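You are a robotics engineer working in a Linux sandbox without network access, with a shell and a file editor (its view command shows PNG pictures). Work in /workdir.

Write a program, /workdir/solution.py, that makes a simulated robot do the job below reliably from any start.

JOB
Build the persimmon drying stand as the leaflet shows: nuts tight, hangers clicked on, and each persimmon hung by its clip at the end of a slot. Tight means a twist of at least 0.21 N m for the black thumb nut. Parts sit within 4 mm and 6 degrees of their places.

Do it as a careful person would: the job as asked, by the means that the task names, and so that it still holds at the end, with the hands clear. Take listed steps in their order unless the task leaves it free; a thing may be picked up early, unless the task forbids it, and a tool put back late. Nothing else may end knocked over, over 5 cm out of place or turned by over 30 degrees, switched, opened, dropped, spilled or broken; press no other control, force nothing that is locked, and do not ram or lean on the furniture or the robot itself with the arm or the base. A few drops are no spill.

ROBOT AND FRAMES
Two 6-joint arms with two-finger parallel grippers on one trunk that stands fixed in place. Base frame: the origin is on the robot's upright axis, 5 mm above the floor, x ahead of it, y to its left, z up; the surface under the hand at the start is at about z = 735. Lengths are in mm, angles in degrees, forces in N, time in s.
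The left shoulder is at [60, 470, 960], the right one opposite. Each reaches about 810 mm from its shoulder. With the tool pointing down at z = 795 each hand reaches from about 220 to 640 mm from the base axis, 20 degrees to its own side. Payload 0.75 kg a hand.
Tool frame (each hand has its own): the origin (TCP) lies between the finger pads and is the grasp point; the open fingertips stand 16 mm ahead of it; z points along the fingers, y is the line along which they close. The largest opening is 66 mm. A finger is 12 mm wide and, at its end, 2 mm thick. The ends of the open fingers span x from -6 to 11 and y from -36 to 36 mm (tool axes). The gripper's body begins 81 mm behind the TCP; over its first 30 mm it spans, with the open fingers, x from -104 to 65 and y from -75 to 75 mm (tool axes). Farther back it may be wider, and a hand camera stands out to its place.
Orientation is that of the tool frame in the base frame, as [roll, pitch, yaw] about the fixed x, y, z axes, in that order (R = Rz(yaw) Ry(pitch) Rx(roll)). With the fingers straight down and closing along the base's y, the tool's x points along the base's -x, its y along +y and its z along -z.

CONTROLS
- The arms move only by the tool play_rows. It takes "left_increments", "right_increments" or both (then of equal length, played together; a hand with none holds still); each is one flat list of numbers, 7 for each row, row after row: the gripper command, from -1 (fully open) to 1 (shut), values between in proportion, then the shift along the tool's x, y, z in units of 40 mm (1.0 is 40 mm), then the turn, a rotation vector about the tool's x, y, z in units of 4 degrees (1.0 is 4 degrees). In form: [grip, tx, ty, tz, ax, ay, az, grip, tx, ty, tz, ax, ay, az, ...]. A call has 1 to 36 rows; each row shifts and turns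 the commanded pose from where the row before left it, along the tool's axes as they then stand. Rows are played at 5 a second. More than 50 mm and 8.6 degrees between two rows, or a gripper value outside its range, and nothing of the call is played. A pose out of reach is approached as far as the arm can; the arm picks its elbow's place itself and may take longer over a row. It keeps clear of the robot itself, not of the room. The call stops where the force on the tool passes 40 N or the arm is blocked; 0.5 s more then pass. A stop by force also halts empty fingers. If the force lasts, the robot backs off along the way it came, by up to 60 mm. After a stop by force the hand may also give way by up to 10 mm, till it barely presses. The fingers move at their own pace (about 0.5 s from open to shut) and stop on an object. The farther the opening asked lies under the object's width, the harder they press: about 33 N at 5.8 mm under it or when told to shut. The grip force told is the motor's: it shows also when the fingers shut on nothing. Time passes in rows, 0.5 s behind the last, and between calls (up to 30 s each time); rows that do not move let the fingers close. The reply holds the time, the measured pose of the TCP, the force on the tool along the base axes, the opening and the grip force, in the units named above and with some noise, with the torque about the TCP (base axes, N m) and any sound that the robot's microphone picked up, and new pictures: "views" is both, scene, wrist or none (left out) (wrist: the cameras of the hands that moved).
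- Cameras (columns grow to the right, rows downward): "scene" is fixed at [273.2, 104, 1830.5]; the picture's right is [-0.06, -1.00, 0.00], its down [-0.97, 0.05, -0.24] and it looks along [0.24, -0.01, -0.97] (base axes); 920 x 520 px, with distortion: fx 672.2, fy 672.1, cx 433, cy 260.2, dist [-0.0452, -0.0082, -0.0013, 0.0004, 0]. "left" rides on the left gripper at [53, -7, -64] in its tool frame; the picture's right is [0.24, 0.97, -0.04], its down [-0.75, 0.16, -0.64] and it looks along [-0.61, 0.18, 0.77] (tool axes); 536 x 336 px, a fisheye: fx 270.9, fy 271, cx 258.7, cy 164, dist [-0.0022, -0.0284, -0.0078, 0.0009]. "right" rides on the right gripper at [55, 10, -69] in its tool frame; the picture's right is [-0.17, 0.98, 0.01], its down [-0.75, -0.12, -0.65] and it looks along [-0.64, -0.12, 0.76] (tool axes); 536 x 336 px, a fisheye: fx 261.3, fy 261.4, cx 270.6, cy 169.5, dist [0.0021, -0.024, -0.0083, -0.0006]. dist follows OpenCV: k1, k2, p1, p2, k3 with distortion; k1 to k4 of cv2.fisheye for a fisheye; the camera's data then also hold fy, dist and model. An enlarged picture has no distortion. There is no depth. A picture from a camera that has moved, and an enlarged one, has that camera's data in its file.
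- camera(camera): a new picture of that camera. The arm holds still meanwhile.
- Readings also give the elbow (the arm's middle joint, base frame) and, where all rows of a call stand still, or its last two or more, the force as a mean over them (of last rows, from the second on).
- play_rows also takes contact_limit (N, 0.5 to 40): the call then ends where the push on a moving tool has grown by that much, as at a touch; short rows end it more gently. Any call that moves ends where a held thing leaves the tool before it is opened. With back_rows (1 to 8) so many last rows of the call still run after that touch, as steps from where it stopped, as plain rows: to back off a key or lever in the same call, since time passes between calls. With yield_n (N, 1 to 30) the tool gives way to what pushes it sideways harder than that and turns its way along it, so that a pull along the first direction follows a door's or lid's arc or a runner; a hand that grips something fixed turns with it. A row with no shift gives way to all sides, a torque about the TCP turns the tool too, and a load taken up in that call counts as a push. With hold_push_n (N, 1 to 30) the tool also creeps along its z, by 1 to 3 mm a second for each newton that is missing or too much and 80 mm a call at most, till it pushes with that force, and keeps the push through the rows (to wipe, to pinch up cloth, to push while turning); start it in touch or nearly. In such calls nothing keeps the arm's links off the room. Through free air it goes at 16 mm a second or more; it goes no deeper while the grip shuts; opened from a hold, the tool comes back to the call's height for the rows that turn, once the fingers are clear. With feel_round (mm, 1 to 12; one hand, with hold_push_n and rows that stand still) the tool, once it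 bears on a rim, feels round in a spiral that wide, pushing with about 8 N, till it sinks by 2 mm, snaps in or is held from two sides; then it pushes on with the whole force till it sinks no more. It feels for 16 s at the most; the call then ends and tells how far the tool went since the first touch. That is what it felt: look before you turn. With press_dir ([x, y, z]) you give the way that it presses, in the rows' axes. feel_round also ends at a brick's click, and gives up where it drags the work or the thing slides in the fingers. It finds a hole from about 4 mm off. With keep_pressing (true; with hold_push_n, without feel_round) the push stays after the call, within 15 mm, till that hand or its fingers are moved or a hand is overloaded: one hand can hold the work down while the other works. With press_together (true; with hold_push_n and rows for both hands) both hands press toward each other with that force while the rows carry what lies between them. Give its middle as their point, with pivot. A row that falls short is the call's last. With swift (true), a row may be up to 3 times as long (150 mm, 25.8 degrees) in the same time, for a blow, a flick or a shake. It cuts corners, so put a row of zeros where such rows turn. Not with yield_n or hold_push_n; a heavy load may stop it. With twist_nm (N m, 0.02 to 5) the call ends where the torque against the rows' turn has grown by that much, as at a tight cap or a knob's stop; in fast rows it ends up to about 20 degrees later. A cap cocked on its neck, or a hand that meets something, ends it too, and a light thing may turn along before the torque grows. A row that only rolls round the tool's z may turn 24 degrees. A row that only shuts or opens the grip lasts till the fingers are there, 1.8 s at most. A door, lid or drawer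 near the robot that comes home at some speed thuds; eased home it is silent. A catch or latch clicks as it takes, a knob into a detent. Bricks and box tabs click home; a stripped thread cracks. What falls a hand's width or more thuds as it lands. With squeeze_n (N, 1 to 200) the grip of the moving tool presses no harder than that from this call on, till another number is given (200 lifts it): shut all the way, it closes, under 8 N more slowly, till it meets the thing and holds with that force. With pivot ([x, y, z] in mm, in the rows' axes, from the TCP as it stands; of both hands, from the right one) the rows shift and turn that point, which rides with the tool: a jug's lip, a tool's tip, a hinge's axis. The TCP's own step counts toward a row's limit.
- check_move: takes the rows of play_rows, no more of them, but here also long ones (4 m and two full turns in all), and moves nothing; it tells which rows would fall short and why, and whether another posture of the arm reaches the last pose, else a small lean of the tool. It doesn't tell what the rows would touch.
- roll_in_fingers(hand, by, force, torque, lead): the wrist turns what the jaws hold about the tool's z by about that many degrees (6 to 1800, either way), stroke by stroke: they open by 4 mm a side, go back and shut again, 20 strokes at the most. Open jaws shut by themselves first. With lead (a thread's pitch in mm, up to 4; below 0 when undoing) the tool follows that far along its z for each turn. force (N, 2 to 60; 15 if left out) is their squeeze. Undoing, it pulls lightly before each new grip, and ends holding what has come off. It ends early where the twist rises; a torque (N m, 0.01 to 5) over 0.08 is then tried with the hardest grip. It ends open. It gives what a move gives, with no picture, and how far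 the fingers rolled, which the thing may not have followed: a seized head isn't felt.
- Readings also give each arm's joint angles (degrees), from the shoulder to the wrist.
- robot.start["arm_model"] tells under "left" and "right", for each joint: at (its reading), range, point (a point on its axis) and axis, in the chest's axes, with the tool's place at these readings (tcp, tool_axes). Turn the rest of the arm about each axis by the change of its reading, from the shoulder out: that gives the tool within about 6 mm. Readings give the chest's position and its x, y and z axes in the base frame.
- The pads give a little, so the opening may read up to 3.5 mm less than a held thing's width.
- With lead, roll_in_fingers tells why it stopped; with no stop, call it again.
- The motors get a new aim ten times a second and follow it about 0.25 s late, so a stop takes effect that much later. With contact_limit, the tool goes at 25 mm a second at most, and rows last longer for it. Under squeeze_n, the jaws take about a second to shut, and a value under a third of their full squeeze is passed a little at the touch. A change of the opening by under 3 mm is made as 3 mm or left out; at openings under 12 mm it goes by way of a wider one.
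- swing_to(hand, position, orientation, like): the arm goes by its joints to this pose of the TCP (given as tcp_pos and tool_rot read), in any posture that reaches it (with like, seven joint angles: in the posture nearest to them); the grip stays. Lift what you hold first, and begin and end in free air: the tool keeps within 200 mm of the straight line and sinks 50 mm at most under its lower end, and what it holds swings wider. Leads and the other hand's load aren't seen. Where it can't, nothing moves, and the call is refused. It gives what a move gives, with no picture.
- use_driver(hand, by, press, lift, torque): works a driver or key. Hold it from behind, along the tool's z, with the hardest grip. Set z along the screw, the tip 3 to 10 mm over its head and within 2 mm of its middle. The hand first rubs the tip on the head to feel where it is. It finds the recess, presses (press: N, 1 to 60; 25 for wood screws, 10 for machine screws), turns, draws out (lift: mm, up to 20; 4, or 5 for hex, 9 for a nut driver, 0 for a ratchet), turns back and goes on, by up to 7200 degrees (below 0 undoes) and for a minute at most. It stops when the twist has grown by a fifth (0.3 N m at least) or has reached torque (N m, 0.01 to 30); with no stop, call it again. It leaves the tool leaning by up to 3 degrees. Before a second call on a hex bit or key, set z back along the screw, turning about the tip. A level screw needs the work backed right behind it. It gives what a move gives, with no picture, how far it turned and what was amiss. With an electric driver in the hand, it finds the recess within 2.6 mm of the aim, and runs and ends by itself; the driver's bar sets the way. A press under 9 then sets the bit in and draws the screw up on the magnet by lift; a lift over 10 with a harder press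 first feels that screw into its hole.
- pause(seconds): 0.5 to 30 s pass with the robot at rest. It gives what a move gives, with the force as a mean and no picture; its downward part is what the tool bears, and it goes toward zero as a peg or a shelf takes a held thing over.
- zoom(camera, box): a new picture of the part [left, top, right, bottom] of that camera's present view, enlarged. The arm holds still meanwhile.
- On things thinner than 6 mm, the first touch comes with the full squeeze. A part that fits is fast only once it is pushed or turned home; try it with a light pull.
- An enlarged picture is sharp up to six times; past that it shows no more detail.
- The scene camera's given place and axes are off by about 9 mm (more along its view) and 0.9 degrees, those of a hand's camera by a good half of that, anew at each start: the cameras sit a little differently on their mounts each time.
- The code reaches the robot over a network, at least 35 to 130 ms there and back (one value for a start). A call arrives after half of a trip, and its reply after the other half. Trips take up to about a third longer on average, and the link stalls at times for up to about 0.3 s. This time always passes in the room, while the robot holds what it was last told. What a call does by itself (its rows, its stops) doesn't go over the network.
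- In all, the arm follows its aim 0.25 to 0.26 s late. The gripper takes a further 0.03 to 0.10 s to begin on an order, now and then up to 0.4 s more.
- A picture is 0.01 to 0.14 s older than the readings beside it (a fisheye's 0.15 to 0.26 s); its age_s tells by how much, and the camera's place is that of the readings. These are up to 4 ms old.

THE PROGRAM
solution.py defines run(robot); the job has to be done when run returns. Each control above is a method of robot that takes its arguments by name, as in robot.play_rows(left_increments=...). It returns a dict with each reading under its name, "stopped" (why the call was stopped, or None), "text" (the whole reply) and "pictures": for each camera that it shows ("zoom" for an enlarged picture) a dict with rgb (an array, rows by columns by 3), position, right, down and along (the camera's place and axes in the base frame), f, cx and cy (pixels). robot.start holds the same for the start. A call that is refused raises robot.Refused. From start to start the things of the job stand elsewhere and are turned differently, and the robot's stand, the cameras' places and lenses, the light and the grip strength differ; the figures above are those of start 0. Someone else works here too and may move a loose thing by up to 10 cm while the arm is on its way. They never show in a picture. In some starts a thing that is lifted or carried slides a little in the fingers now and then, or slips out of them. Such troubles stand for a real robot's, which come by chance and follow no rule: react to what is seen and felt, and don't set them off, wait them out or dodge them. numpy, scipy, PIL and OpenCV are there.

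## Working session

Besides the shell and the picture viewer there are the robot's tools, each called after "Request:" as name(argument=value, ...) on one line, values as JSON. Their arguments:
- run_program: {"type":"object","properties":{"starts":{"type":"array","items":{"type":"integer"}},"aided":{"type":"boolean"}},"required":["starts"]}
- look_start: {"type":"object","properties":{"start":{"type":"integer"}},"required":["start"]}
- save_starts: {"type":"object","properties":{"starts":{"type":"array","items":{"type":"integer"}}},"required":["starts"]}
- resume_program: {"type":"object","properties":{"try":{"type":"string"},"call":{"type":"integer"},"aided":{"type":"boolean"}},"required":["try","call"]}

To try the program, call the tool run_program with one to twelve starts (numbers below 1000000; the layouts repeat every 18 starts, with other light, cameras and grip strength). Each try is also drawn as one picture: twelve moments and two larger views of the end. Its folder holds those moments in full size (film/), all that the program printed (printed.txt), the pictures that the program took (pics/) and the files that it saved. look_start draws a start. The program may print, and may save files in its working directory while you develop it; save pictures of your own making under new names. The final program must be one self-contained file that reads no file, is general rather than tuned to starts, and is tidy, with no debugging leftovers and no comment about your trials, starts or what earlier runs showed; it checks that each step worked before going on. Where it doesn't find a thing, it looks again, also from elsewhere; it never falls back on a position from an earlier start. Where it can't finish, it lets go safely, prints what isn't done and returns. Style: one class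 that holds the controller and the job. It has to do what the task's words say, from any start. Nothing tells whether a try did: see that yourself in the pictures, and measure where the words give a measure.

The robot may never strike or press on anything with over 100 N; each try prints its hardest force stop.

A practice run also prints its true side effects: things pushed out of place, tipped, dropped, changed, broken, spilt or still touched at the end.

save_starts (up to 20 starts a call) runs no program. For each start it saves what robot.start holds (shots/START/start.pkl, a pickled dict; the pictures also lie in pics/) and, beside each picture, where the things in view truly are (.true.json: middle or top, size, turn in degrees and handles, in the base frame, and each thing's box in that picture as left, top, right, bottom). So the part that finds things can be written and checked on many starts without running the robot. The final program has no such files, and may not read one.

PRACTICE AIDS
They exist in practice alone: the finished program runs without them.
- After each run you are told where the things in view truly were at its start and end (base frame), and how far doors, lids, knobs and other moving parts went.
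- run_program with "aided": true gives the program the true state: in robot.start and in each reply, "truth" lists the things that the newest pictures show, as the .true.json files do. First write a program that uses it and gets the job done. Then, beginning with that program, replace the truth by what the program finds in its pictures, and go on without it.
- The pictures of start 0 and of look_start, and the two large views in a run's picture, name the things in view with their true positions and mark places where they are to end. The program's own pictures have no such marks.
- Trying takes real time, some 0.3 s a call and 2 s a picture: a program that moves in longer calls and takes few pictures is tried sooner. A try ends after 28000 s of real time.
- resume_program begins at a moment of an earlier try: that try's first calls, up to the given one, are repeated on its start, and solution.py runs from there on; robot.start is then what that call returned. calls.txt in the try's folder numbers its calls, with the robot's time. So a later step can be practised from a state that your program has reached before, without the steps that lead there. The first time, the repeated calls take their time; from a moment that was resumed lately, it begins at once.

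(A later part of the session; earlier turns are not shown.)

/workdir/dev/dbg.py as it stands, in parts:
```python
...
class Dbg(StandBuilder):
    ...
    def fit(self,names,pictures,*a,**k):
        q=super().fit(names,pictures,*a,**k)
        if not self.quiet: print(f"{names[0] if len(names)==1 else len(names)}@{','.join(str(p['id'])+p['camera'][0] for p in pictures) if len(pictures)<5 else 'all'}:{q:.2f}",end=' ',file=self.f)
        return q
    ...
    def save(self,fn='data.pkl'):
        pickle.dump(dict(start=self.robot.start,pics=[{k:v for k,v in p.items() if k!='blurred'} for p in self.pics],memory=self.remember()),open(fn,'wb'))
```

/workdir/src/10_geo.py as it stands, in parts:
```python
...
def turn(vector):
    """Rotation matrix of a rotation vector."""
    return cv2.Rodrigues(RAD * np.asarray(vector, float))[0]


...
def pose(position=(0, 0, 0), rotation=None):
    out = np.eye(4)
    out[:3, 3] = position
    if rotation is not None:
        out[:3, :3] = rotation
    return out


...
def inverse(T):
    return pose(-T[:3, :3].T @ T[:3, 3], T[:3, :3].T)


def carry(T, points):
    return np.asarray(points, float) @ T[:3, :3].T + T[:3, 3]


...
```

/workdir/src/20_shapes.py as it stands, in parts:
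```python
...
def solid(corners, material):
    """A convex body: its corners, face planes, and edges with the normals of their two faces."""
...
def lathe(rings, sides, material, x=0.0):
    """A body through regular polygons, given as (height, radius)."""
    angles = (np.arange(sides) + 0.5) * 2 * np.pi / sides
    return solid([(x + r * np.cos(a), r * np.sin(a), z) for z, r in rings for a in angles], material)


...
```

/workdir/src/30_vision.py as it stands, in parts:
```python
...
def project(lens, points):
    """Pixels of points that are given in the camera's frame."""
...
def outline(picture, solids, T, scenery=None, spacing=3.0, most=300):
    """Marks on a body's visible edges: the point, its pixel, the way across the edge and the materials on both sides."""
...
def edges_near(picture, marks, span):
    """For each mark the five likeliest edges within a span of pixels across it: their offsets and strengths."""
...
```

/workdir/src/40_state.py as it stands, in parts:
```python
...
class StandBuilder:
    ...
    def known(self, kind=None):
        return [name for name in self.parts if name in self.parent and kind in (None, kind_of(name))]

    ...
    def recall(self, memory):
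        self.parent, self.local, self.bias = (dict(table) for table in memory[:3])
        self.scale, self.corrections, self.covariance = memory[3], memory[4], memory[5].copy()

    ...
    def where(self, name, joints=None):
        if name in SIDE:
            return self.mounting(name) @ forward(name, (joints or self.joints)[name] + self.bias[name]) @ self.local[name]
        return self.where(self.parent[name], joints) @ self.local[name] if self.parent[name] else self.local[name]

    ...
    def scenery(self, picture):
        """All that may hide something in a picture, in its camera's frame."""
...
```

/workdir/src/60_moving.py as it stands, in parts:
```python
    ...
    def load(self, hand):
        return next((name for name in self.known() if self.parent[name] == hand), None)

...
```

```bash
cd /workdir; cat runs/017*/log.txt | cut -c1-200 | grep -v settle
```

```text
beam@48s,49l,50r:0.86 [   2   288] look beam d[3.8 -23.5 -0.8]0.4 e[4.4 -0.1 0.3 0.3 0.3]
[   4   293]     l [145.7 257.3 1034.6] lag [-0.43 0.12 -0.15 -0.14 0.51 -0.32] F [3 -6 2] o 0.0 
[   5   296]     r [149.9 -264.9 1036.3] lag [0.49 0.08 -0.06 0.02 0.54 0.17] F [4 6 2] o 0.0 
[   5   296] PICK persimmon 2 left lean 20 w 15.8
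[   6   298]     l [145.3 257.2 1034.7] lag [-0.23 0.20 -0.20 -0.24 0.57 -0.21] F [2 0 -1] o 32.1 
[   8   304]     l [543.4 292.0 868.8] lag [-0.03 0.43 -0.72 0.90 0.28 -0.68] F [-8 4 1] o 32.1 
persimmon 2@51l:0.69 [   9   304] look persimmon 2 d[-0.2 -0.1 0.2]0.2 e[4.3 -1.4 1.1 0.0 0.2]
[  10   306]     l [555.9 299.4 827.4] lag [-0.05 0.31 -0.27 1.48 -0.10 -1.26] F [-9 3 2] o 32.1 
[  10   307]     l [559.7 298.7 825.7] lag [0.12 0.30 0.56 1.12 -0.23 -0.78] F [3 -1 3] o 32.1 
[  11   308]     l [557.8 301.7 824.8] lag [-0.26 0.45 0.23 0.88 0.64 -0.29] F [1 -0 2] o 32.1 
[  11   309]     l [555.3 302.1 822.2] lag [-0.23 0.25 -0.10 1.03 0.06 -0.31] F [-6 4 1] o 32.1 
[  11   310]     l [557.7 301.2 824.1] lag [-0.24 -0.65 -0.11 1.09 -0.02 -0.61] F [-2 1 -1] o 32.1 
[  12   310]     l [558.0 301.5 824.3] lag [-0.25 -0.80 -0.25 0.95 0.35 -0.65] F [-1 0 -1] o 32.1 
[  12   311]     l [557.5 300.8 824.1] lag [-0.22 -0.92 -0.41 0.51 0.47 -0.29] F [-4 3 -3] o 32.1 
[  12   312]     l [558.0 300.5 824.9] lag [-0.11 -1.06 -0.35 0.88 0.41 -0.05] F [-6 3 -2] o 32.1 
[  14   314]     l [558.1 300.3 826.6] lag [-0.13 -1.03 0.01 1.16 -0.13 -0.56] F [-6 4 -0] o 14.6 
[  16   317]     l [555.0 300.2 859.5] lag [-0.11 -2.08 -0.78 0.41 0.45 -0.05] F [-1 -0 -7] o 14.6 
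persimmon 2@52l:0.55 [  16   317] look persimmon 2 d[-0.6 0.7 1.8]1.1 e[5.0 -0.3 -2.6 0.0 1.0]
[  16   317] held 14.6 [-2.2 0.5 3.9] [0.0 0.9 0.1]
[  20   323]     l [419.0 63.3 992.3] lag [-0.37 -1.87 -0.69 -0.05 0.23 -0.19] F [0 1 -6] o 14.6 
[  22   324]     r [148.9 -265.6 1035.8] lag [0.10 0.30 -0.28 0.12 0.53 -0.02] F [2 4 0] o 65.9 
[  22   324] [ 59.92   8.68 112.56 -20.02   9.96  24.5 ]
[  22   324] [  36.38   20.    109.31   87.45   42.01 -113.73]
[  25   329]     r [391.1 -69.8 940.2] lag [-0.05 0.91 -0.60 -0.46 -0.59 0.37] F [-6 -3 1] o 65.9 
persimmon 2@53r,54l:0.00 [  27   329] look
[  27   329] [ 75.16  22.15  82.5  -39.04  53.7   69.65]
[  38   340]     r [298.0 23.9 994.3] lag [-0.04 1.06 -0.20 0.01 0.06 -0.10] F [-0 2 3] o 65.9 
persimmon 2@55r,56l:0.00 [  39   340] look
[  42   344]     r [150.7 -266.0 1035.9] lag [-0.05 0.21 -0.20 0.33 0.53 -0.30] F [2 6 1] o 65.9 
[  48   352]     l [342.7 452.2 864.8] lag [-0.57 -0.35 0.48 2.34 -0.68 -2.67] F [1 -1 3] o 14.6 
[  50   354]     l [342.5 449.7 831.2] lag [-0.02 -0.16 0.57 1.51 -0.67 -1.43] F [1 1 3] o 14.6 
[  53   359] push 6 -1.57 [-1.1 1.4 1.5]
[  54   360]     l [343.3 451.8 827.4] lag [-0.27 -0.11 0.38 2.22 -0.48 -2.20] F [1 1 3] o 30.5 
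[  55   363]     l [329.9 465.2 875.8] lag [-0.25 -1.42 -0.35 1.57 -0.09 -1.58] F [0 -1 -7] o 30.5 
[  56   366]     l [149.8 260.3 1033.2] lag [-0.62 0.18 -1.07 -0.15 0.52 -0.59] F [1 0 -5] o 30.5 
[  56   366] PICK nut 1 right lean 16 w 30.02
[  57   368]     r [150.4 -266.3 1036.0] lag [0.11 0.30 -0.24 0.11 0.50 0.38] F [2 6 0] o 45.9 
[  59   372]     r [457.0 -236.9 803.8] lag [-0.00 0.67 -0.74 -0.66 0.12 0.66] F [-8 -3 3] o 45.9 
nut 1@57r:0.62 [  59   372] look nut 1 d[-0.8 -0.1 0.7]2.0 e[3.1 -1.8 0.3 3.9 0.7]
[  60   375]     r [446.4 -228.5 762.7] lag [0.10 0.71 0.13 -0.64 -0.05 0.42] F [2 2 4] o 45.9 
[  61   376]     r [445.3 -228.3 758.1] lag [0.18 0.46 0.64 -0.64 -0.80 0.39] F [2 1 3] o 45.9 
[  62   377]     r [444.6 -228.4 756.8] lag [0.14 0.49 0.28 -0.70 -0.31 0.35] F [4 2 6] o 28.4 
[  64   380]     r [441.6 -228.5 793.8] lag [0.13 -1.83 -0.26 -0.99 -0.11 0.95] F [-0 0 -5] o 28.4 
nut 1@58r:0.60 [  64   380] look nut 1 d[-1.7 -0.1 0.3]1.0 e[2.9 -0.9 0.5 -2.4 0.3]
[  64   380] held 28.4 [-1.2 -0.3 -0.9] [-1.2 -1.0 -0.2]
[  71   388]     r [418.3 -64.9 987.8] lag [0.37 -1.25 -0.97 -0.60 -0.02 0.75] F [0 1 -4] o 28.4 
[  72   390]     l [149.4 260.0 1033.4] lag [-0.43 0.16 -1.04 -0.26 0.49 -0.29] F [-0 1 -1] o 65.6 
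[  72   390] [-57.57   8.23 110.79   7.31  13.21  -6.21]
[  74   394]     l [340.5 41.9 978.5] lag [-0.07 1.09 -0.87 0.62 -0.50 -0.69] F [-5 8 1] o 65.6 
nut 1@59l,60r:0.52 [  76   394] look nut 1 d[-0.1 0.1 0.1]0.5 e[3.8 -0.6 1.1 -2.0 0.7]
[  76   394] [ -78.25   23.27  101.17   84.69   46.62 -111.29]
[  78   397]     l [304.5 -14.9 953.6] lag [-0.30 0.97 -1.03 -0.04 0.33 -0.19] F [-1 8 2] o 65.6 
nut 1@61l,62r:0.54 [  80   397] look nut 1 d[-0.0 -0.0 0.0]0.2 e[3.7 -0.6 1.4 -1.8 0.8]
[  80   397] [-40.14  17.28  87.68 -35.16  53.    63.87]
[  89   407]     l [403.3 67.0 999.5] lag [-0.28 0.59 0.07 0.19 -0.40 -0.54] F [2 -1 3] o 65.6 
nut 1@63l,64r:0.56 [  90   407] look nut 1 d[-0.1 -0.0 0.1]0.2 e[4.0 -0.7 1.6 -1.7 0.9]
[  93   411]     l [149.3 259.4 1033.6] lag [-0.43 0.16 -0.21 -0.26 0.61 -0.49] F [3 -6 3] o 65.6 
[  98   417]     r [391.9 -426.9 796.3] lag [0.15 -1.52 0.32 -3.41 -0.66 3.20] F [8 1 -5] o 28.4 
[  99   419]     r [390.2 -424.6 759.9] lag [0.08 0.33 -0.14 -4.06 -0.65 3.54] F [-3 -1 4] o 28.4 
[ 102   422] push 4 0.96 [-2.1 -6.1 -1.5]
[ 103   424]     r [393.9 -421.6 758.4] lag [-0.01 0.32 0.01 -3.19 -0.60 2.79] F [2 -0 0] o 44.3 
[ 104   427]     r [382.8 -429.4 807.7] lag [0.10 -1.55 0.33 -3.38 -0.11 3.20] F [7 1 -7] o 44.3 
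[ 106   431]     r [150.1 -265.2 1035.1] lag [0.22 0.09 -0.99 0.02 0.73 0.13] F [2 0 -6] o 44.3 
[ 106   431] PICK hanger 1 right lean 21 w 27.38
[ 107   432]     r [150.1 -265.2 1035.1] lag [0.22 0.09 -0.99 0.02 0.73 0.13] F [1 1 -5] o 44.3 
[ 109   438]     r [386.8 -301.8 823.7] lag [-0.06 0.76 -0.61 -0.61 0.08 0.62] F [-7 -3 2] o 44.3 
hanger 1@65r:0.82 [ 110   438] look hanger 1 d[-0.1 -0.1 0.1]0.3 e[3.6 -2.2 0.0 0.2 0.7]
[ 111   440]     r [371.2 -299.5 782.2] lag [0.12 0.76 0.15 -0.78 0.02 0.52] F [2 0 3] o 44.3 
[ 111   441]     r [370.0 -300.4 777.7] lag [0.26 0.64 0.35 -0.86 -0.26 0.94] F [2 0 3] o 44.3 
[ 112   443]     r [370.0 -300.5 777.5] lag [0.27 0.62 0.34 -0.86 -0.23 0.95] F [4 1 7] o 26.2 
[ 114   445]     r [368.9 -300.4 817.0] lag [0.20 -1.49 -0.19 -0.94 0.03 1.02] F [1 1 -6] o 26.2 
hanger 1@66r:0.84 [ 115   445] look hanger 1 d[-0.2 -0.1 0.0]0.9 e[3.5 -1.2 0.6 0.3 0.3]
[ 115   445] held 26.2 [0.1 -0.2 -0.3] [-0.6 -1.8 0.2]
[ 122   455]     r [419.4 -64.1 1009.7] lag [0.35 -1.25 -0.48 -0.41 -0.07 0.52] F [0 -2 -5] o 26.2 
[ 123   456]     l [149.6 259.3 1033.7] lag [-0.44 0.18 -0.24 -0.26 0.62 -0.50] F [3 -6 2] o 65.6 
[ 123   456] [-57.65   8.14 110.61   7.2   13.48  -6.11]
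[ 125   460]     l [341.0 41.3 979.5] lag [-0.24 0.99 -0.93 1.78 -0.11 -2.09] F [-6 6 -0] o 65.6 
hanger 1@67l,68r:0.81 [ 126   460] look hanger 1 d[0.1 -0.0 0.0]0.3 e[4.0 -1.6 0.6 -0.5 -0.3]
[ 126   460] [ -78.35   23.24  101.04   84.65   46.72 -111.19]
[ 129   463]     l [304.4 -15.2 954.1] lag [-0.30 0.84 -0.96 -0.09 0.08 -0.09] F [-0 8 1] o 65.6 
hanger 1@69l,70r:0.82 [ 130   463] look hanger 1 d[-0.0 -0.0 0.0]0.0 e[4.0 -1.5 0.4 -0.5 -0.2]
[ 130   463] [-40.22  17.48  87.48 -34.79  53.19  63.58]
[ 138   472]     l [400.2 66.9 1002.6] lag [-0.22 -1.18 -0.62 0.05 -0.27 -0.45] F [-1 -0 -5] o 65.6 
hanger 1@71l,72r:0.83 [ 140   472] look hanger 1 d[0.0 0.0 -0.0]0.1 e[4.1 -1.4 0.4 -0.5 -0.3]
[ 142   476]     l [149.3 259.2 1033.9] lag [-0.43 0.20 -0.24 -0.15 0.60 -0.60] F [4 -6 2] o 65.6 
[ 147   481]     r [443.8 -375.2 816.9] lag [0.10 -1.62 0.28 -2.73 -0.62 2.59] F [7 1 -4] o 26.2 
[ 149   484]     r [440.7 -373.0 780.5] lag [0.11 0.57 0.05 -2.42 -0.63 1.79] F [1 -1 5] o 26.2 
[ 151   486] push 3 0.37 [0.6 -4.0 -0.7]
[ 152   488]     r [442.9 -370.8 777.6] lag [0.10 0.38 0.11 -2.72 -0.59 2.41] F [-3 -0 2] o 42.1 
[ 153   490]     r [429.7 -382.3 826.1] lag [-0.02 -1.52 0.31 -2.44 -0.31 2.19] F [7 2 -6] o 42.1 
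[ 155   494]     r [149.7 -266.4 1034.8] lag [0.29 0.45 -1.16 -0.09 0.73 0.19] F [2 1 -5] o 42.1 
[ 155   494] PICK post 2 right lean 25 w 27.38
[ 155   495]     r [149.7 -266.4 1034.8] lag [0.29 0.45 -1.16 -0.09 0.73 0.19] F [1 1 -4] o 42.1 
[ 157   500]     r [550.9 -198.5 878.8] lag [-0.04 0.86 -0.83 -1.28 -0.17 0.70] F [-8 -5 1] o 42.1 
post 2@73r:0.84 [ 158   500] look post 2 d[-0.3 -0.3 0.1]0.1 e[3.1 -1.9 2.7 0.2 0.1]
[ 160   502]     r [570.7 -195.6 837.8] lag [-0.07 0.66 -0.60 -1.17 -0.01 0.40] F [-9 -6 2] o 42.1 
[ 160   503]     r [573.6 -192.3 837.4] lag [0.04 0.70 -0.50 -1.29 -0.44 0.55] F [-8 -5 2] o 42.1 
[ 160   504]     r [573.9 -193.5 836.0] lag [0.12 0.73 -0.64 -1.30 0.39 0.63] F [-8 -6 2] o 42.1 
[ 161   505]     r [574.0 -193.6 836.0] lag [0.12 0.71 -0.61 -1.26 0.35 0.51] F [-8 -6 1] o 26.5 
[ 164   508]     r [572.2 -192.6 871.7] lag [0.17 -1.82 -0.97 -1.40 0.71 1.04] F [-0 -0 -7] o 26.5 
post 2@74r:0.84 [ 164   508] look post 2 d[-0.3 0.4 -0.5]0.7 e[3.1 -0.9 3.0 1.0 -0.2]
[ 164   508] held 26.5 [0.2 0.3 -0.4] [0.1 0.5 -0.6]
[ 167   512]     r [418.7 -65.1 1038.5] lag [0.52 -1.05 -1.40 -0.53 0.74 0.27] F [1 1 -5] o 26.5 
[ 168   513]     l [149.1 259.2 1033.8] lag [-0.41 0.22 -0.25 -0.15 0.59 -0.58] F [4 -6 2] o 65.6 
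[ 168   513] [-57.78   8.19 110.46   7.02  13.58  -5.92]
[ 171   517]     l [338.8 39.2 979.2] lag [0.03 0.90 -0.83 0.63 -0.34 -0.84] F [-5 5 1] o 65.6 
post 2@75l,76r:0.69 [ 172   517] look post 2 d[-0.1 -0.2 0.1]0.7 e[3.2 -1.1 1.5 0.3 0.2]
[ 172   517] [ -78.42   23.24  101.11   84.48   46.63 -111.07]
[ 175   521]     l [303.2 -17.0 954.9] lag [-0.30 0.91 -0.95 -0.34 0.37 -0.11] F [-0 7 2] o 65.6 
post 2@77l,78r:0.78 [ 176   521] look post 2 d[0.0 0.0 0.0]0.0 e[3.1 -1.1 1.3 0.2 0.2]
[ 176   521] [-40.33  17.46  87.6  -34.72  53.11  63.63]
[ 180   526]     l [399.7 65.8 1000.1] lag [-0.20 -1.45 -0.59 -0.05 -0.24 -0.28] F [-1 -1 -5] o 65.6 
post 2@79l,80r:0.70 [ 182   526] look post 2 d[-0.0 0.0 0.0]0.0 e[3.3 -1.0 1.2 0.3 0.2]
[ 185   530]     l [149.5 258.4 1034.4] lag [-0.67 0.12 -0.14 0.06 0.59 -0.97] F [4 -6 2] o 65.6 
[ 186   530] CK end 277
```

```bash
cd /workdir; tools/ov 017 4 440 53 55 59 61 67 69 75 77
```

```text
(no output)
```

View /workdir/tmp/a.jpg

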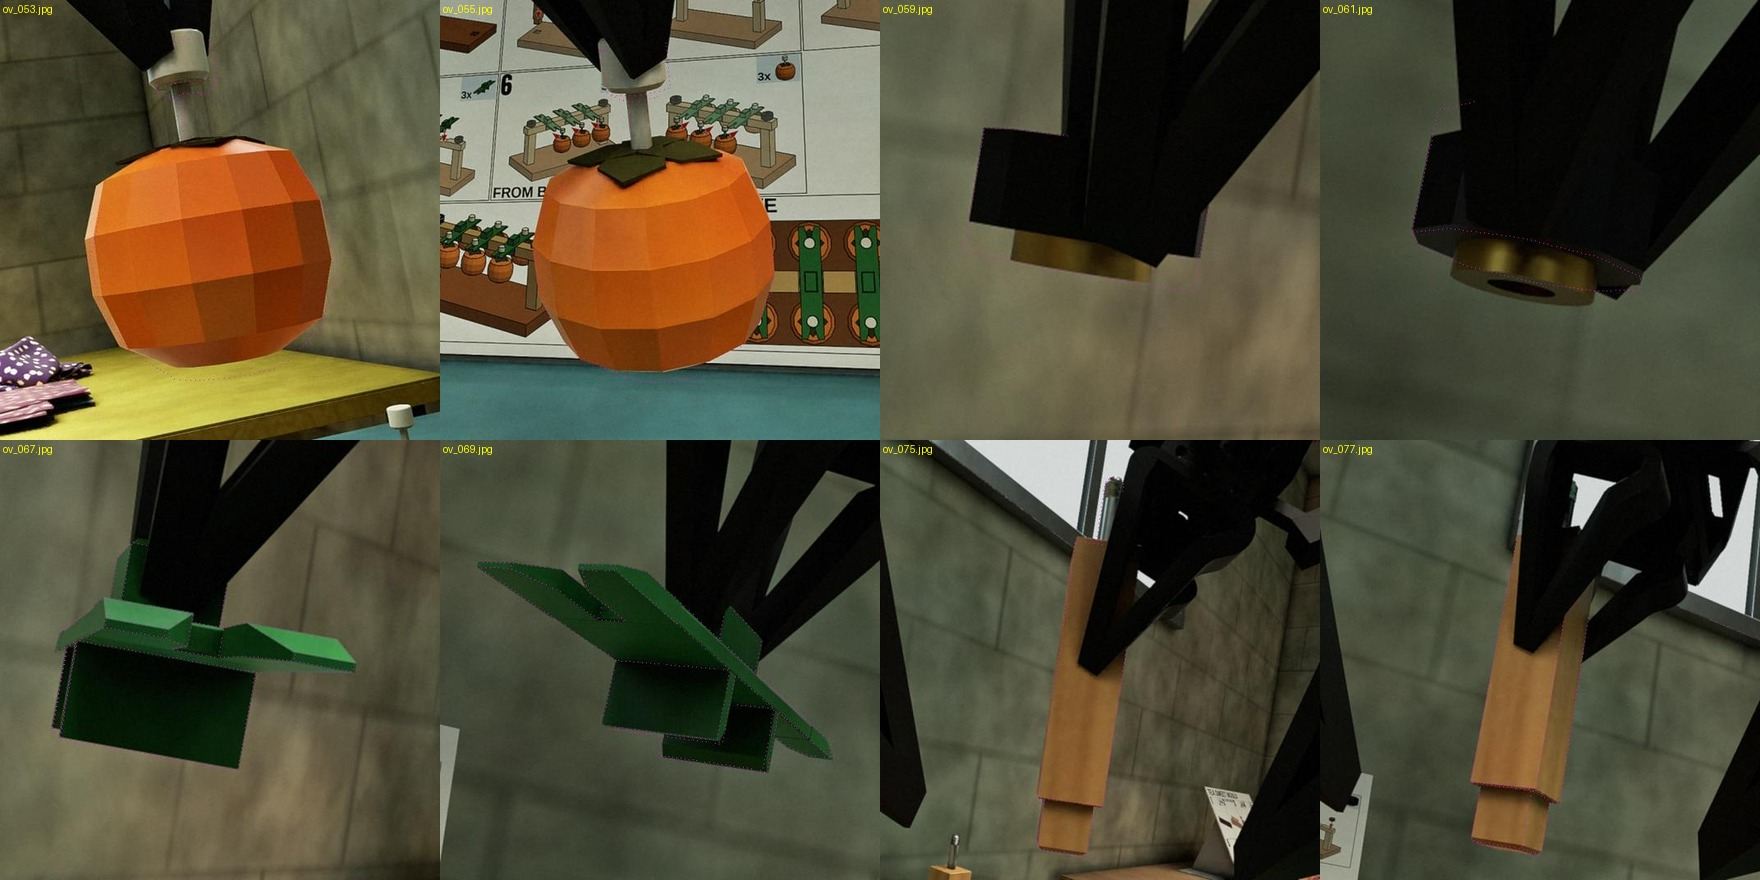

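```bash
cd /workdir/dev; cat > dims.py <<'E'
"""Fit shape parameters to look pictures."""
from dbg import *
from scipy.optimize import least_squares
def state(run):
    d=pickle.load(open(glob.glob(f'/workdir/runs/{run}*/ck_end.pkl')[0],'rb')); d.pop('n'); B=Dbg.__new__(Dbg); B.__dict__.update(d); B.f=sys.stdout; B.t0=time.time(); return B
def views(run,ids,name=None):
    B=state(run); out=[]
    for i in ids:
        mem,names,pics=pickle.load(open(glob.glob(f'/workdir/runs/{run}*/lk_{i:03d}.pkl')[0],'rb')); B.recall(mem); B.quiet=1; n=name or names[0]
        B.fit([n],pics,least=0.2)
        for p in pics: out.append((p,inverse(B.where(p['camera'],p['joints']))@B.where(n,p['joints']),[b for b,k in zip(B.scenery(p),B.known()+[0]*20) if k!=n],B.scale))
    return out
def fitdims(make,P,groups,free=None,spans=(3,2,1.2,.8,.6,.6),prior=1.5):
    """groups: list of (views, pose sigma); one shared pose correction per group, and a small one per view"""
    P=dict(P); keys=free or list(P); V=[(g,v) for g,(vs,_) in enumerate(groups) for v in vs]; k=len(keys); x0=np.r_[[P[a] for a in keys],np.zeros(6*len(groups)+3*len(V))]; x=x0.copy()
    sig=np.r_[[prior]*k,np.concatenate([np.ones(6)*s for _,s in groups]),[.3]*(3*len(V))]
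    def T_of(x,i):
        g,(p,T,_,s)=V[i]; d=x[k+6*g:k+6*g+6]; e=x[k+6*len(groups)+3*i:][:3]; return T@pose(d[:3]+e,turn(d[3:])*s)
    def corners(x): return np.concatenate([s['corners'] for s in make(**{**P,**dict(zip(keys,x))})])
    for span in spans:
        S=make(**{**P,**dict(zip(keys,x))}); C=corners(x); off=np.cumsum([0]+[len(s['corners']) for s in S]); E=np.concatenate([s['edges']+o for s,o in zip(S,off)])
        dC=np.array([(corners(x+.01*np.eye(len(x))[j])-C)/.01 for j in range(k)]); xa=x.copy(); M=[]
        for i,(g,(p,_,rest,_)) in enumerate(V):
            T=T_of(x,i); m=outline(p,S,T,rest+[(S,T)],most=500,spacing=4); L=carry(np.linalg.inv(T),m['points']); a,b=C[E[:,0]],C[E[:,1]]
            t=np.clip(((L[:,None]-a)*(b-a)).sum(2)/((b-a)**2).sum(1),0,1); e=np.linalg.norm(L[:,None]-a-t[...,None]*(b-a),axis=2).argmin(1); t=t[np.arange(len(e)),e]
            den=p['f']/m['points'][:,2]; w,st=edges_near(p,m,span*np.median(den)); st=st*np.exp(-2*(w/den[:,None]/span)**2); j=st.argmax(1); r=np.arange(len(j))
            M.append((E[e],t[:,None],m['pixels']+w[r,j][:,None]*m['across'],m['across']*(np.sqrt(st[r,j])/den)[:,None]))
        def res(x):
            Cx=C+np.tensordot(x[:k]-xa[:k],dC,1)
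            return np.concatenate([((project(V[i][1][0],carry(T_of(x,i),Cx[e[:,0]]*(1-t)+Cx[e[:,1]]*t))-px)*ac).sum(1)/span*3 for i,(e,t,px,ac) in enumerate(M)]+[(x-x0)/sig*.3]*10)
        x=least_squares(res,x,loss='cauchy',max_nfev=12).x
    print({a:round(float(v),2) for a,v in zip(keys,x)}); print(x[k:k+6*len(groups)].reshape(-1,6))
    S=make(**{**P,**dict(zip(keys,x))}); ims=[]
    for i,(g,(p,_,rest,_)) in enumerate(V):
        im=p['rgb'].copy(); T=T_of(x,i)
        for u,v in np.round(outline(p,S,T,rest+[(S,T)],most=900,spacing=5)['pixels']).astype(int): im[v,u]=(255,0,255)
        ims.append(im[::-1,::-1])
    return ims
def sheet(ims,cols,w):
    M=Image.new('RGB',(cols*w,-(-len(ims)//cols)*w))
    for i,m in enumerate(ims): M.paste(Image.fromarray(m).resize((w,w*m.shape[0]//m.shape[1]),Image.LANCZOS),(i%cols*w,i//cols*w))
    M.save('/workdir/tmp/a.jpg',quality=90)
E
cat > t19.py <<'E'
from dims import *
T=[1,1,.1,.05,.05,3]
def fruit(r0,r1,r2,r3,r4,r5,z1,z2,z3,z4,z5,stem,head,low,top):
    return [lathe([(0,r0),(z1,r1),(z2,r2),(z3,r3),(z4,r4),(z5,r5)],28,ORANGE),lathe([(45,20),(48,20),(51,4)],8,HIDDEN),lathe([(50,stem),(low,stem)],12,WHITE),lathe([(low,head),(top,head)],20,WHITE)]
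a=fitdims(fruit,dict(r0=10,r1=21,r2=27,r3=28,r4=23.5,r5=10,z1=6,z2=17,z3=29,z4=41,z5=49,stem=2.5,head=7,low=64,top=76),[(views('017',[53,55]),3),(views('016',[35]),T),(views('016',[38]),T),(views('017',[51]),T)],spans=(5,3,2,1.2,1,1))
def nut(R,low,top,boss,hole,z0): return [lathe([(low,R),(top,R)],10,BLACK),lathe([(top-1,hole),(top+.03,hole)],16,HOLE),lathe([(z0,boss),(low,boss)],20,STEEL)]
b=fitdims(nut,dict(R=15,low=4,top=16,boss=9,hole=4.4,z0=0),[(views('017',[59,61,63]),3),(views('016',[27]),T),(views('016',[30]),T),(views('017',[57]),T)],free='R low top boss hole'.split())
def post(t,tl,ch,w,top,r,st): return [lathe([(-tl,(t-2*ch)*.7071),(-tl+ch,t*.7071),(0,t*.7071)],4,PALE),box(w,w,0,top,PALE),lathe([(top,r),(top+st-1,r),(top+st,3)],16,STEEL)]
c=fitdims(post,dict(t=20,tl=21,ch=1.5,w=26,top=102.5,r=3.9,st=32.5),[(views('017',[75,77,79]),1),(views('017',[73]),1)])
sheet([a[0],a[2],b[0],c[0],c[2],c[4]],3,560)
E
python3 t19.py; cd ..; grep -m1 -A12 "" tmp/truth.txt | cut -c1-170 | head -3; python3 -c "
import json
for t in json.load(open('shots/0/pics/000_scene.true.json'))['things']: print(t['name'],t['size'],t['foot_top_z'])" | sort -u
```

```text
{'r0': 11.4, 'r1': 23.03, 'r2': 27.12, 'r3': 28.12, 'r4': 23.41, 'r5': 9.99, 'z1': 6.43, 'z2': 14.09, 'z3': 29.77, 'z4': 43.63, 'z5': 48.96, 'stem': 2.45, 'head': 7.42, 'low': 66.0, 'top': 75.95}
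[[ 0.56  0.52  0.12  0.2  -0.31 -4.09]
 [-0.15 -0.06  0.04  0.01 -0.02 -0.21]
 [-0.13 -0.02 -0.   -0.   -0.02 -0.56]
 [-0.12 -0.24  0.06 -0.01 -0.18 -0.13]]
{'R': 15.09, 'low': 4.03, 'top': 16.13, 'boss': 9.05, 'hole': 4.41}
[[-0.18 -0.32 -0.28 -0.4   0.51  1.66]
 [-0.03  0.02 -0.03  0.01 -0.01  0.12]
 [ 0.09  0.23  0.03  0.05 -0.01 -6.12]
 [ 0.07  0.02 -0.02  0.03  0.04 -4.46]]
{'t': 20.04, 'tl': 21.32, 'ch': 1.79, 'w': 25.94, 'top': 103.95, 'r': 3.5, 'st': 31.26}
[[ 0.07  0.24 -0.9   0.16 -0.01 -0.1 ]
 [ 0.4   0.01 -0.97 -0.03 -0.49  0.18]]
start 0
    black thumb nut    [454.0, -174.0, 744.0] [32.0, 32.0, 17.0] -118.0 0 [735.0, 752.0] 
    black thumb nut    [499.0, -218.0, 744.0] [32.0, 32.0, 17.0] -41.0 0 [735.0, 752.0] 
black thumb nut [32.0, 32.0, 17.0] [735.0, 752.0]
drying stand sole [348.0, 169.0, 27.0] [735.0, 763.0]
green fruit hanger [29.0, 152.0, 35.0] [735.0, 770.0]
notched beam [327.0, 29.0, 23.0] [735.0, 759.0]
peeled persimmon [60.0, 60.0, 80.0] [735.0, 815.0]
stand post [27.0, 27.0, 165.0] [741.0, 906.0]
```

View /workdir/tmp/a.jpg

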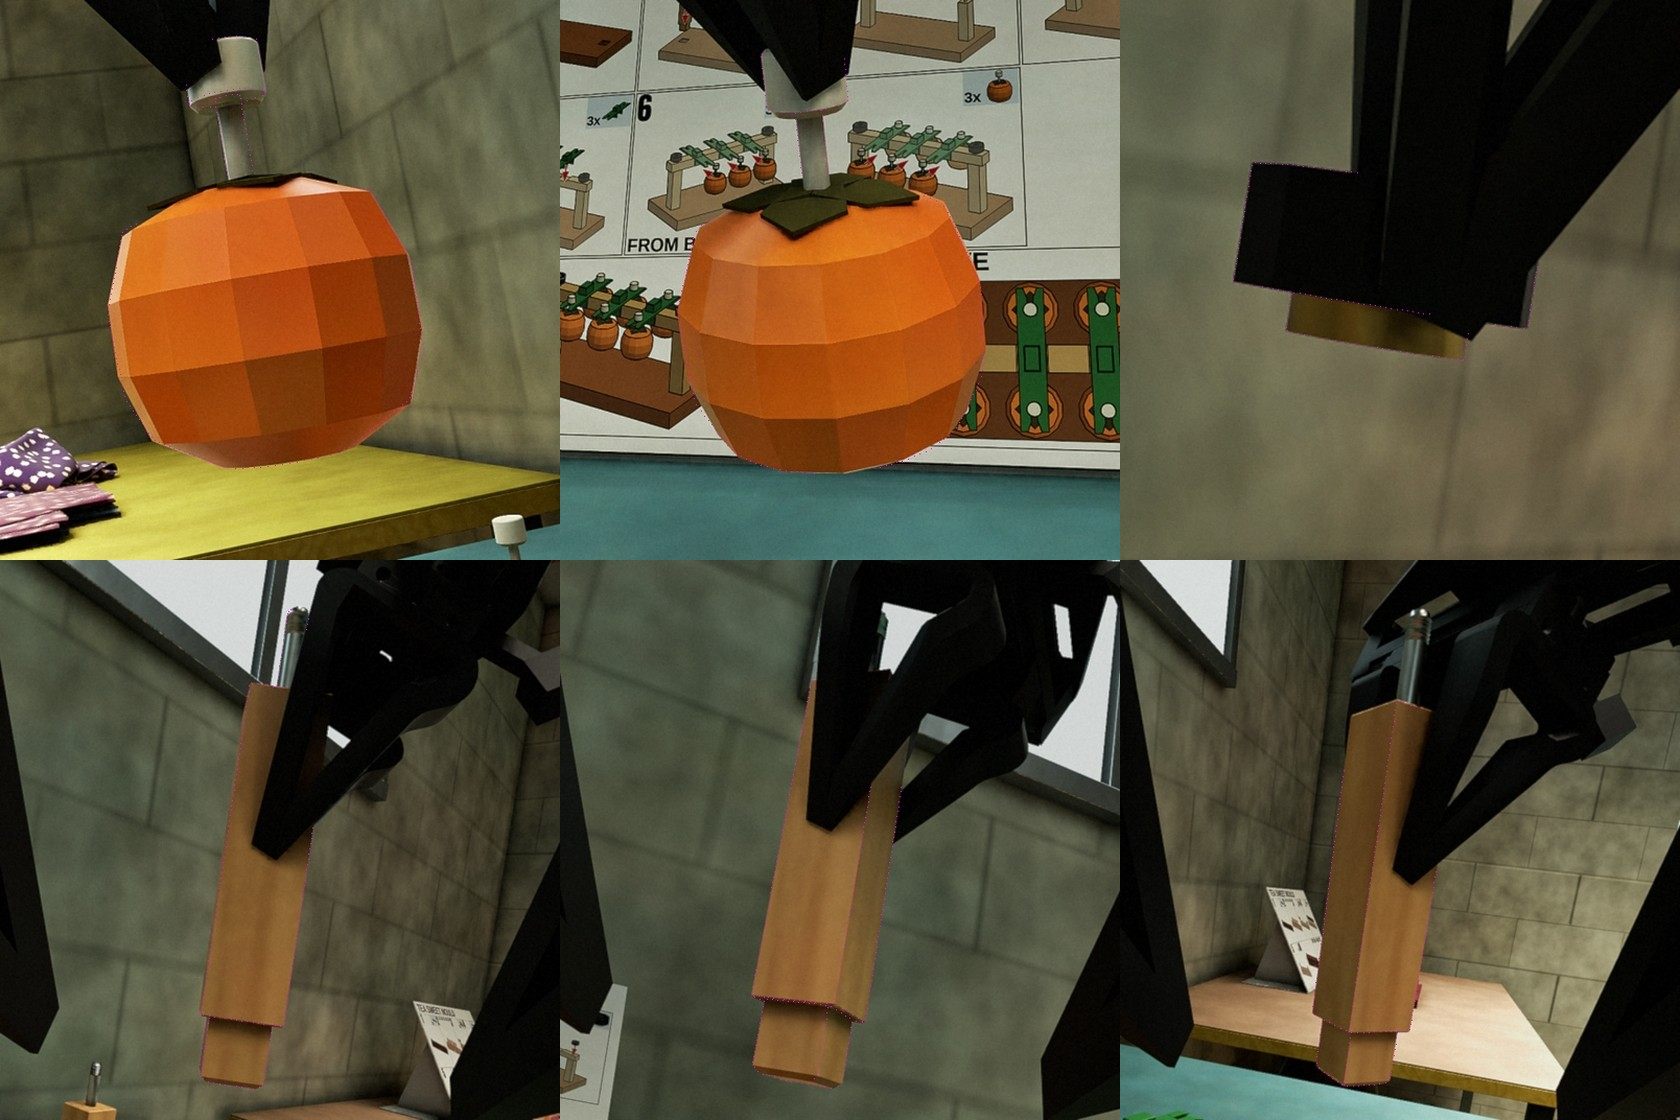

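```bash
cd /workdir/dev; cat > t20.py <<'E'
from dims import *
T=[1,1,.1,.05,.05,3]
def hanger(se,pl,pt,bl,bw,bt,lx,lt,w,sw,he,mo,tt,x1,x2,lip,x3):
    P=[(se,sw,pt),(x3,sw,pt),(he,mo,pl+tt),(he,w,pl+tt),(x3,w,pt),(se,w,pt)]
    return [box(2*se,2*w,pl,pt,GREEN),box(bl,bw,pt,bt,GREEN)]+[box(lt,2*w,0,pl,GREEN,s*lx) for s in(-1,1)]+[solid([(s*x,t*y,z) for x,y,top in P for z in (pl,top)],GREEN) for s,t in product((-1,1),repeat=2)]
a=fitdims(hanger,dict(se=46.5,pl=15.5,pt=19.5,bl=26,bw=16,bt=32.5,lx=16,lt=3.5,w=14,sw=3.2,he=72,mo=7.3,tt=1,x1=55,x2=60,lip=1,x3=62),[(views('017',[67,69,71]),1),(views('016',[31]),T),(views('016',[34]),T),(views('017',[65]),T)],spans=(1.5,1,.7,.6))
V=views('017',[67,71,79,73]); R=[v[0]['rgb'][::-1,::-1] for v in V]; print([r.shape for r in R]); n=R[0].shape[0]
def crop(im,x,y,s): return np.ascontiguousarray((255*(im[int(y*n):int((y+s)*n),int(x*n):int((x+s)*n)]/255.)**.6).astype(np.uint8))
sheet([crop(R[0],.1,.15,.75),crop(R[2],.0,.0,1),crop(R[4],.42,.05,.22),crop(R[1],0,0,1),a[4],R[6]],3,560)
E
python3 t20.py
```

```text
{'se': 46.56, 'pl': 15.03, 'pt': 18.96, 'bl': 26.23, 'bw': 16.24, 'bt': 32.1, 'lx': 16.17, 'lt': 3.52, 'w': 14.03, 'sw': 3.13, 'he': 72.39, 'mo': 7.07, 'tt': 0.99, 'x1': 55.0, 'x2': 60.0, 'lip': 1.0, 'x3': 62.45}
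[[-0.03  0.02  0.23 -0.1  -0.    0.03]
 [-0.08 -0.   -0.03  0.   -0.02 -0.  ]
 [-0.05  0.01 -0.01  0.02 -0.02 -0.01]
 [ 0.08  0.3   0.02  0.15  0.05  0.03]]
[(536, 536, 3), (536, 536, 3), (536, 536, 3), (536, 536, 3), (536, 536, 3), (536, 536, 3), (536, 536, 3)]
```

View /workdir/tmp/a.jpg

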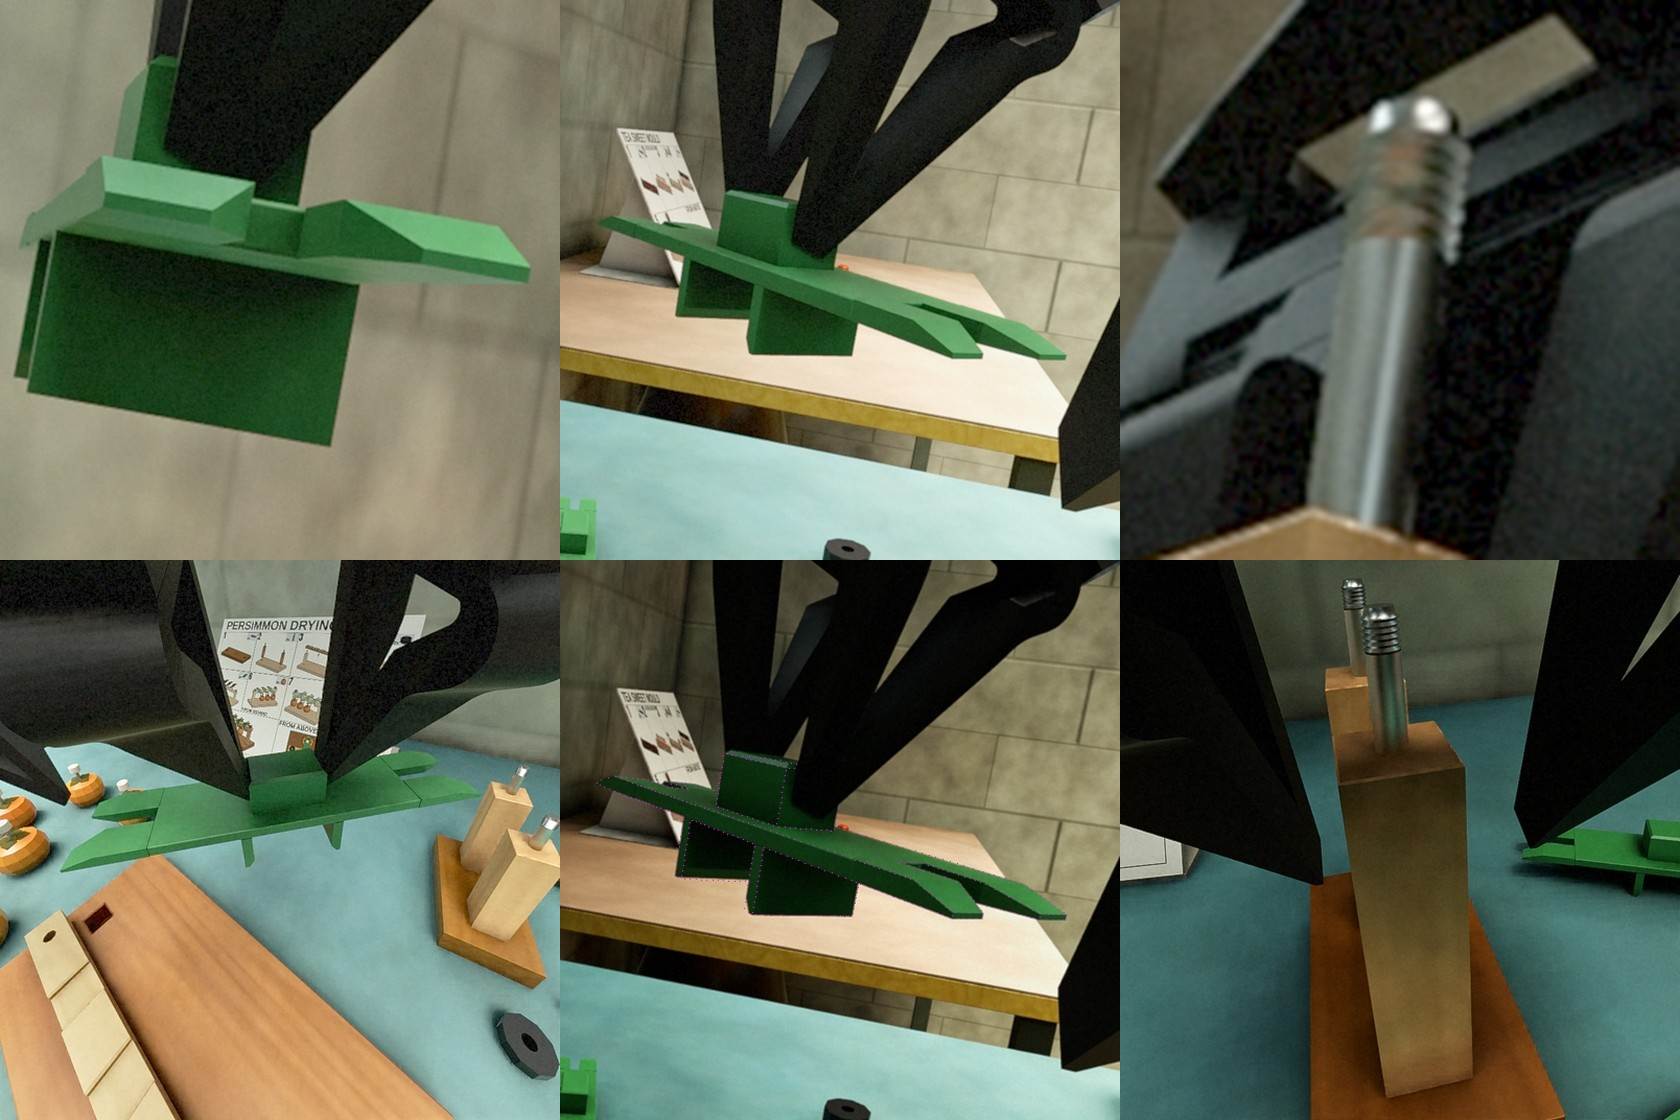

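```bash
cd /workdir/dev; cat > t20.py <<'E'
from dims import *
T=[1,1,.1,.05,.05,3]
def hanger(se,pl,pt,bl,bw,bt,lx,lt,w,sw,he,mo,tt,rise,x3,cw,ch):
    P=[(se,sw,pt),(x3,sw,pt),(he,mo,pl+tt),(he,w,pl+tt),(x3,w,pt),(se,w,pt)]
    L=[(lx+lt/2,0),(lx+lt/2,pl),(lx-lt/2,pl),(lx-lt/2,ch),(lx-lt/2+cw,0)]
    return [box(2*se,2*w,pl,pt,GREEN),box(bl,bw,pt,bt,GREEN)]+[solid([(s*x,y,z) for x,z in L for y in(-w,w)],GREEN) for s in(-1,1)]+[solid([(s*x,t*y,z+rise*(x-se)/25) for x,y,top in P for z in (pl,top)],GREEN) for s,t in product((-1,1),repeat=2)]
a=fitdims(hanger,dict(se=46.5,pl=15.5,pt=19.5,bl=26,bw=16,bt=32.5,lx=16,lt=3.5,w=14,sw=3.2,he=72,mo=7.3,tt=1,rise=1,x3=62,cw=2,ch=4),[(views('017',[67,69,71]),1),(views('016',[31]),T),(views('016',[34]),T),(views('017',[65]),T)],spans=(1.5,1,.7,.6))
def fruit(r0,r1,r2,r3,r4,r5,z1,z2,z3,z4,z5,stem,head,low,top):
    return [lathe([(0,r0),(z1,r1),(z2,r2),(z3,r3),(z4,r4),(z5,r5)],14,ORANGE),lathe([(45,20),(48,20),(51,4)],8,HIDDEN),lathe([(50,stem),(low,stem)],12,WHITE),lathe([(low,head),(top,head)],20,WHITE)]
T=[1,1,.1,.05,.05,30]
b=fitdims(fruit,dict(r0=11,r1=23,r2=28,r3=28.6,r4=23.8,r5=10,z1=6.4,z2=18,z3=31,z4=43.6,z5=49,stem=2.5,head=7.4,low=66,top=76),[(views('017',[53,55]),[3,3,3,3,3,30]),(views('016',[35]),T),(views('016',[38]),T),(views('017',[51]),T)],spans=(5,3,3,2,2,1.2,1,1))
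sheet([a[0],a[4],b[0],b[2]],4,440)
E
python3 t20.py
```

```text
{'se': 46.55, 'pl': 15.09, 'pt': 19.01, 'bl': 26.23, 'bw': 16.24, 'bt': 32.14, 'lx': 16.15, 'lt': 3.54, 'w': 14.03, 'sw': 3.13, 'he': 72.4, 'mo': 7.08, 'tt': 1.02, 'rise': -0.08, 'x3': 62.49, 'cw': 2.11, 'ch': 2.88}
[[-0.03 -0.01  0.19 -0.1   0.01  0.04]
 [-0.08 -0.   -0.03  0.   -0.02 -0.  ]
 [-0.05  0.02 -0.02  0.02 -0.02 -0.01]
 [ 0.07  0.28  0.02  0.16  0.04  0.03]]
{'r0': 11.83, 'r1': 24.05, 'r2': 27.9, 'r3': 28.23, 'r4': 23.55, 'r5': 10.0, 'z1': 6.81, 'z2': 17.86, 'z3': 31.41, 'z4': 44.73, 'z5': 48.99, 'stem': 2.55, 'head': 7.38, 'low': 66.28, 'top': 76.31}
[[ 0.46  0.63 -0.4   0.17 -0.32  0.23]
 [-0.36 -0.15  0.06 -0.    0.   -8.74]
 [-0.35 -0.09  0.05 -0.01  0.01 -8.6 ]
 [-0.34 -0.32  0.04 -0.01 -0.08 -0.64]]
```

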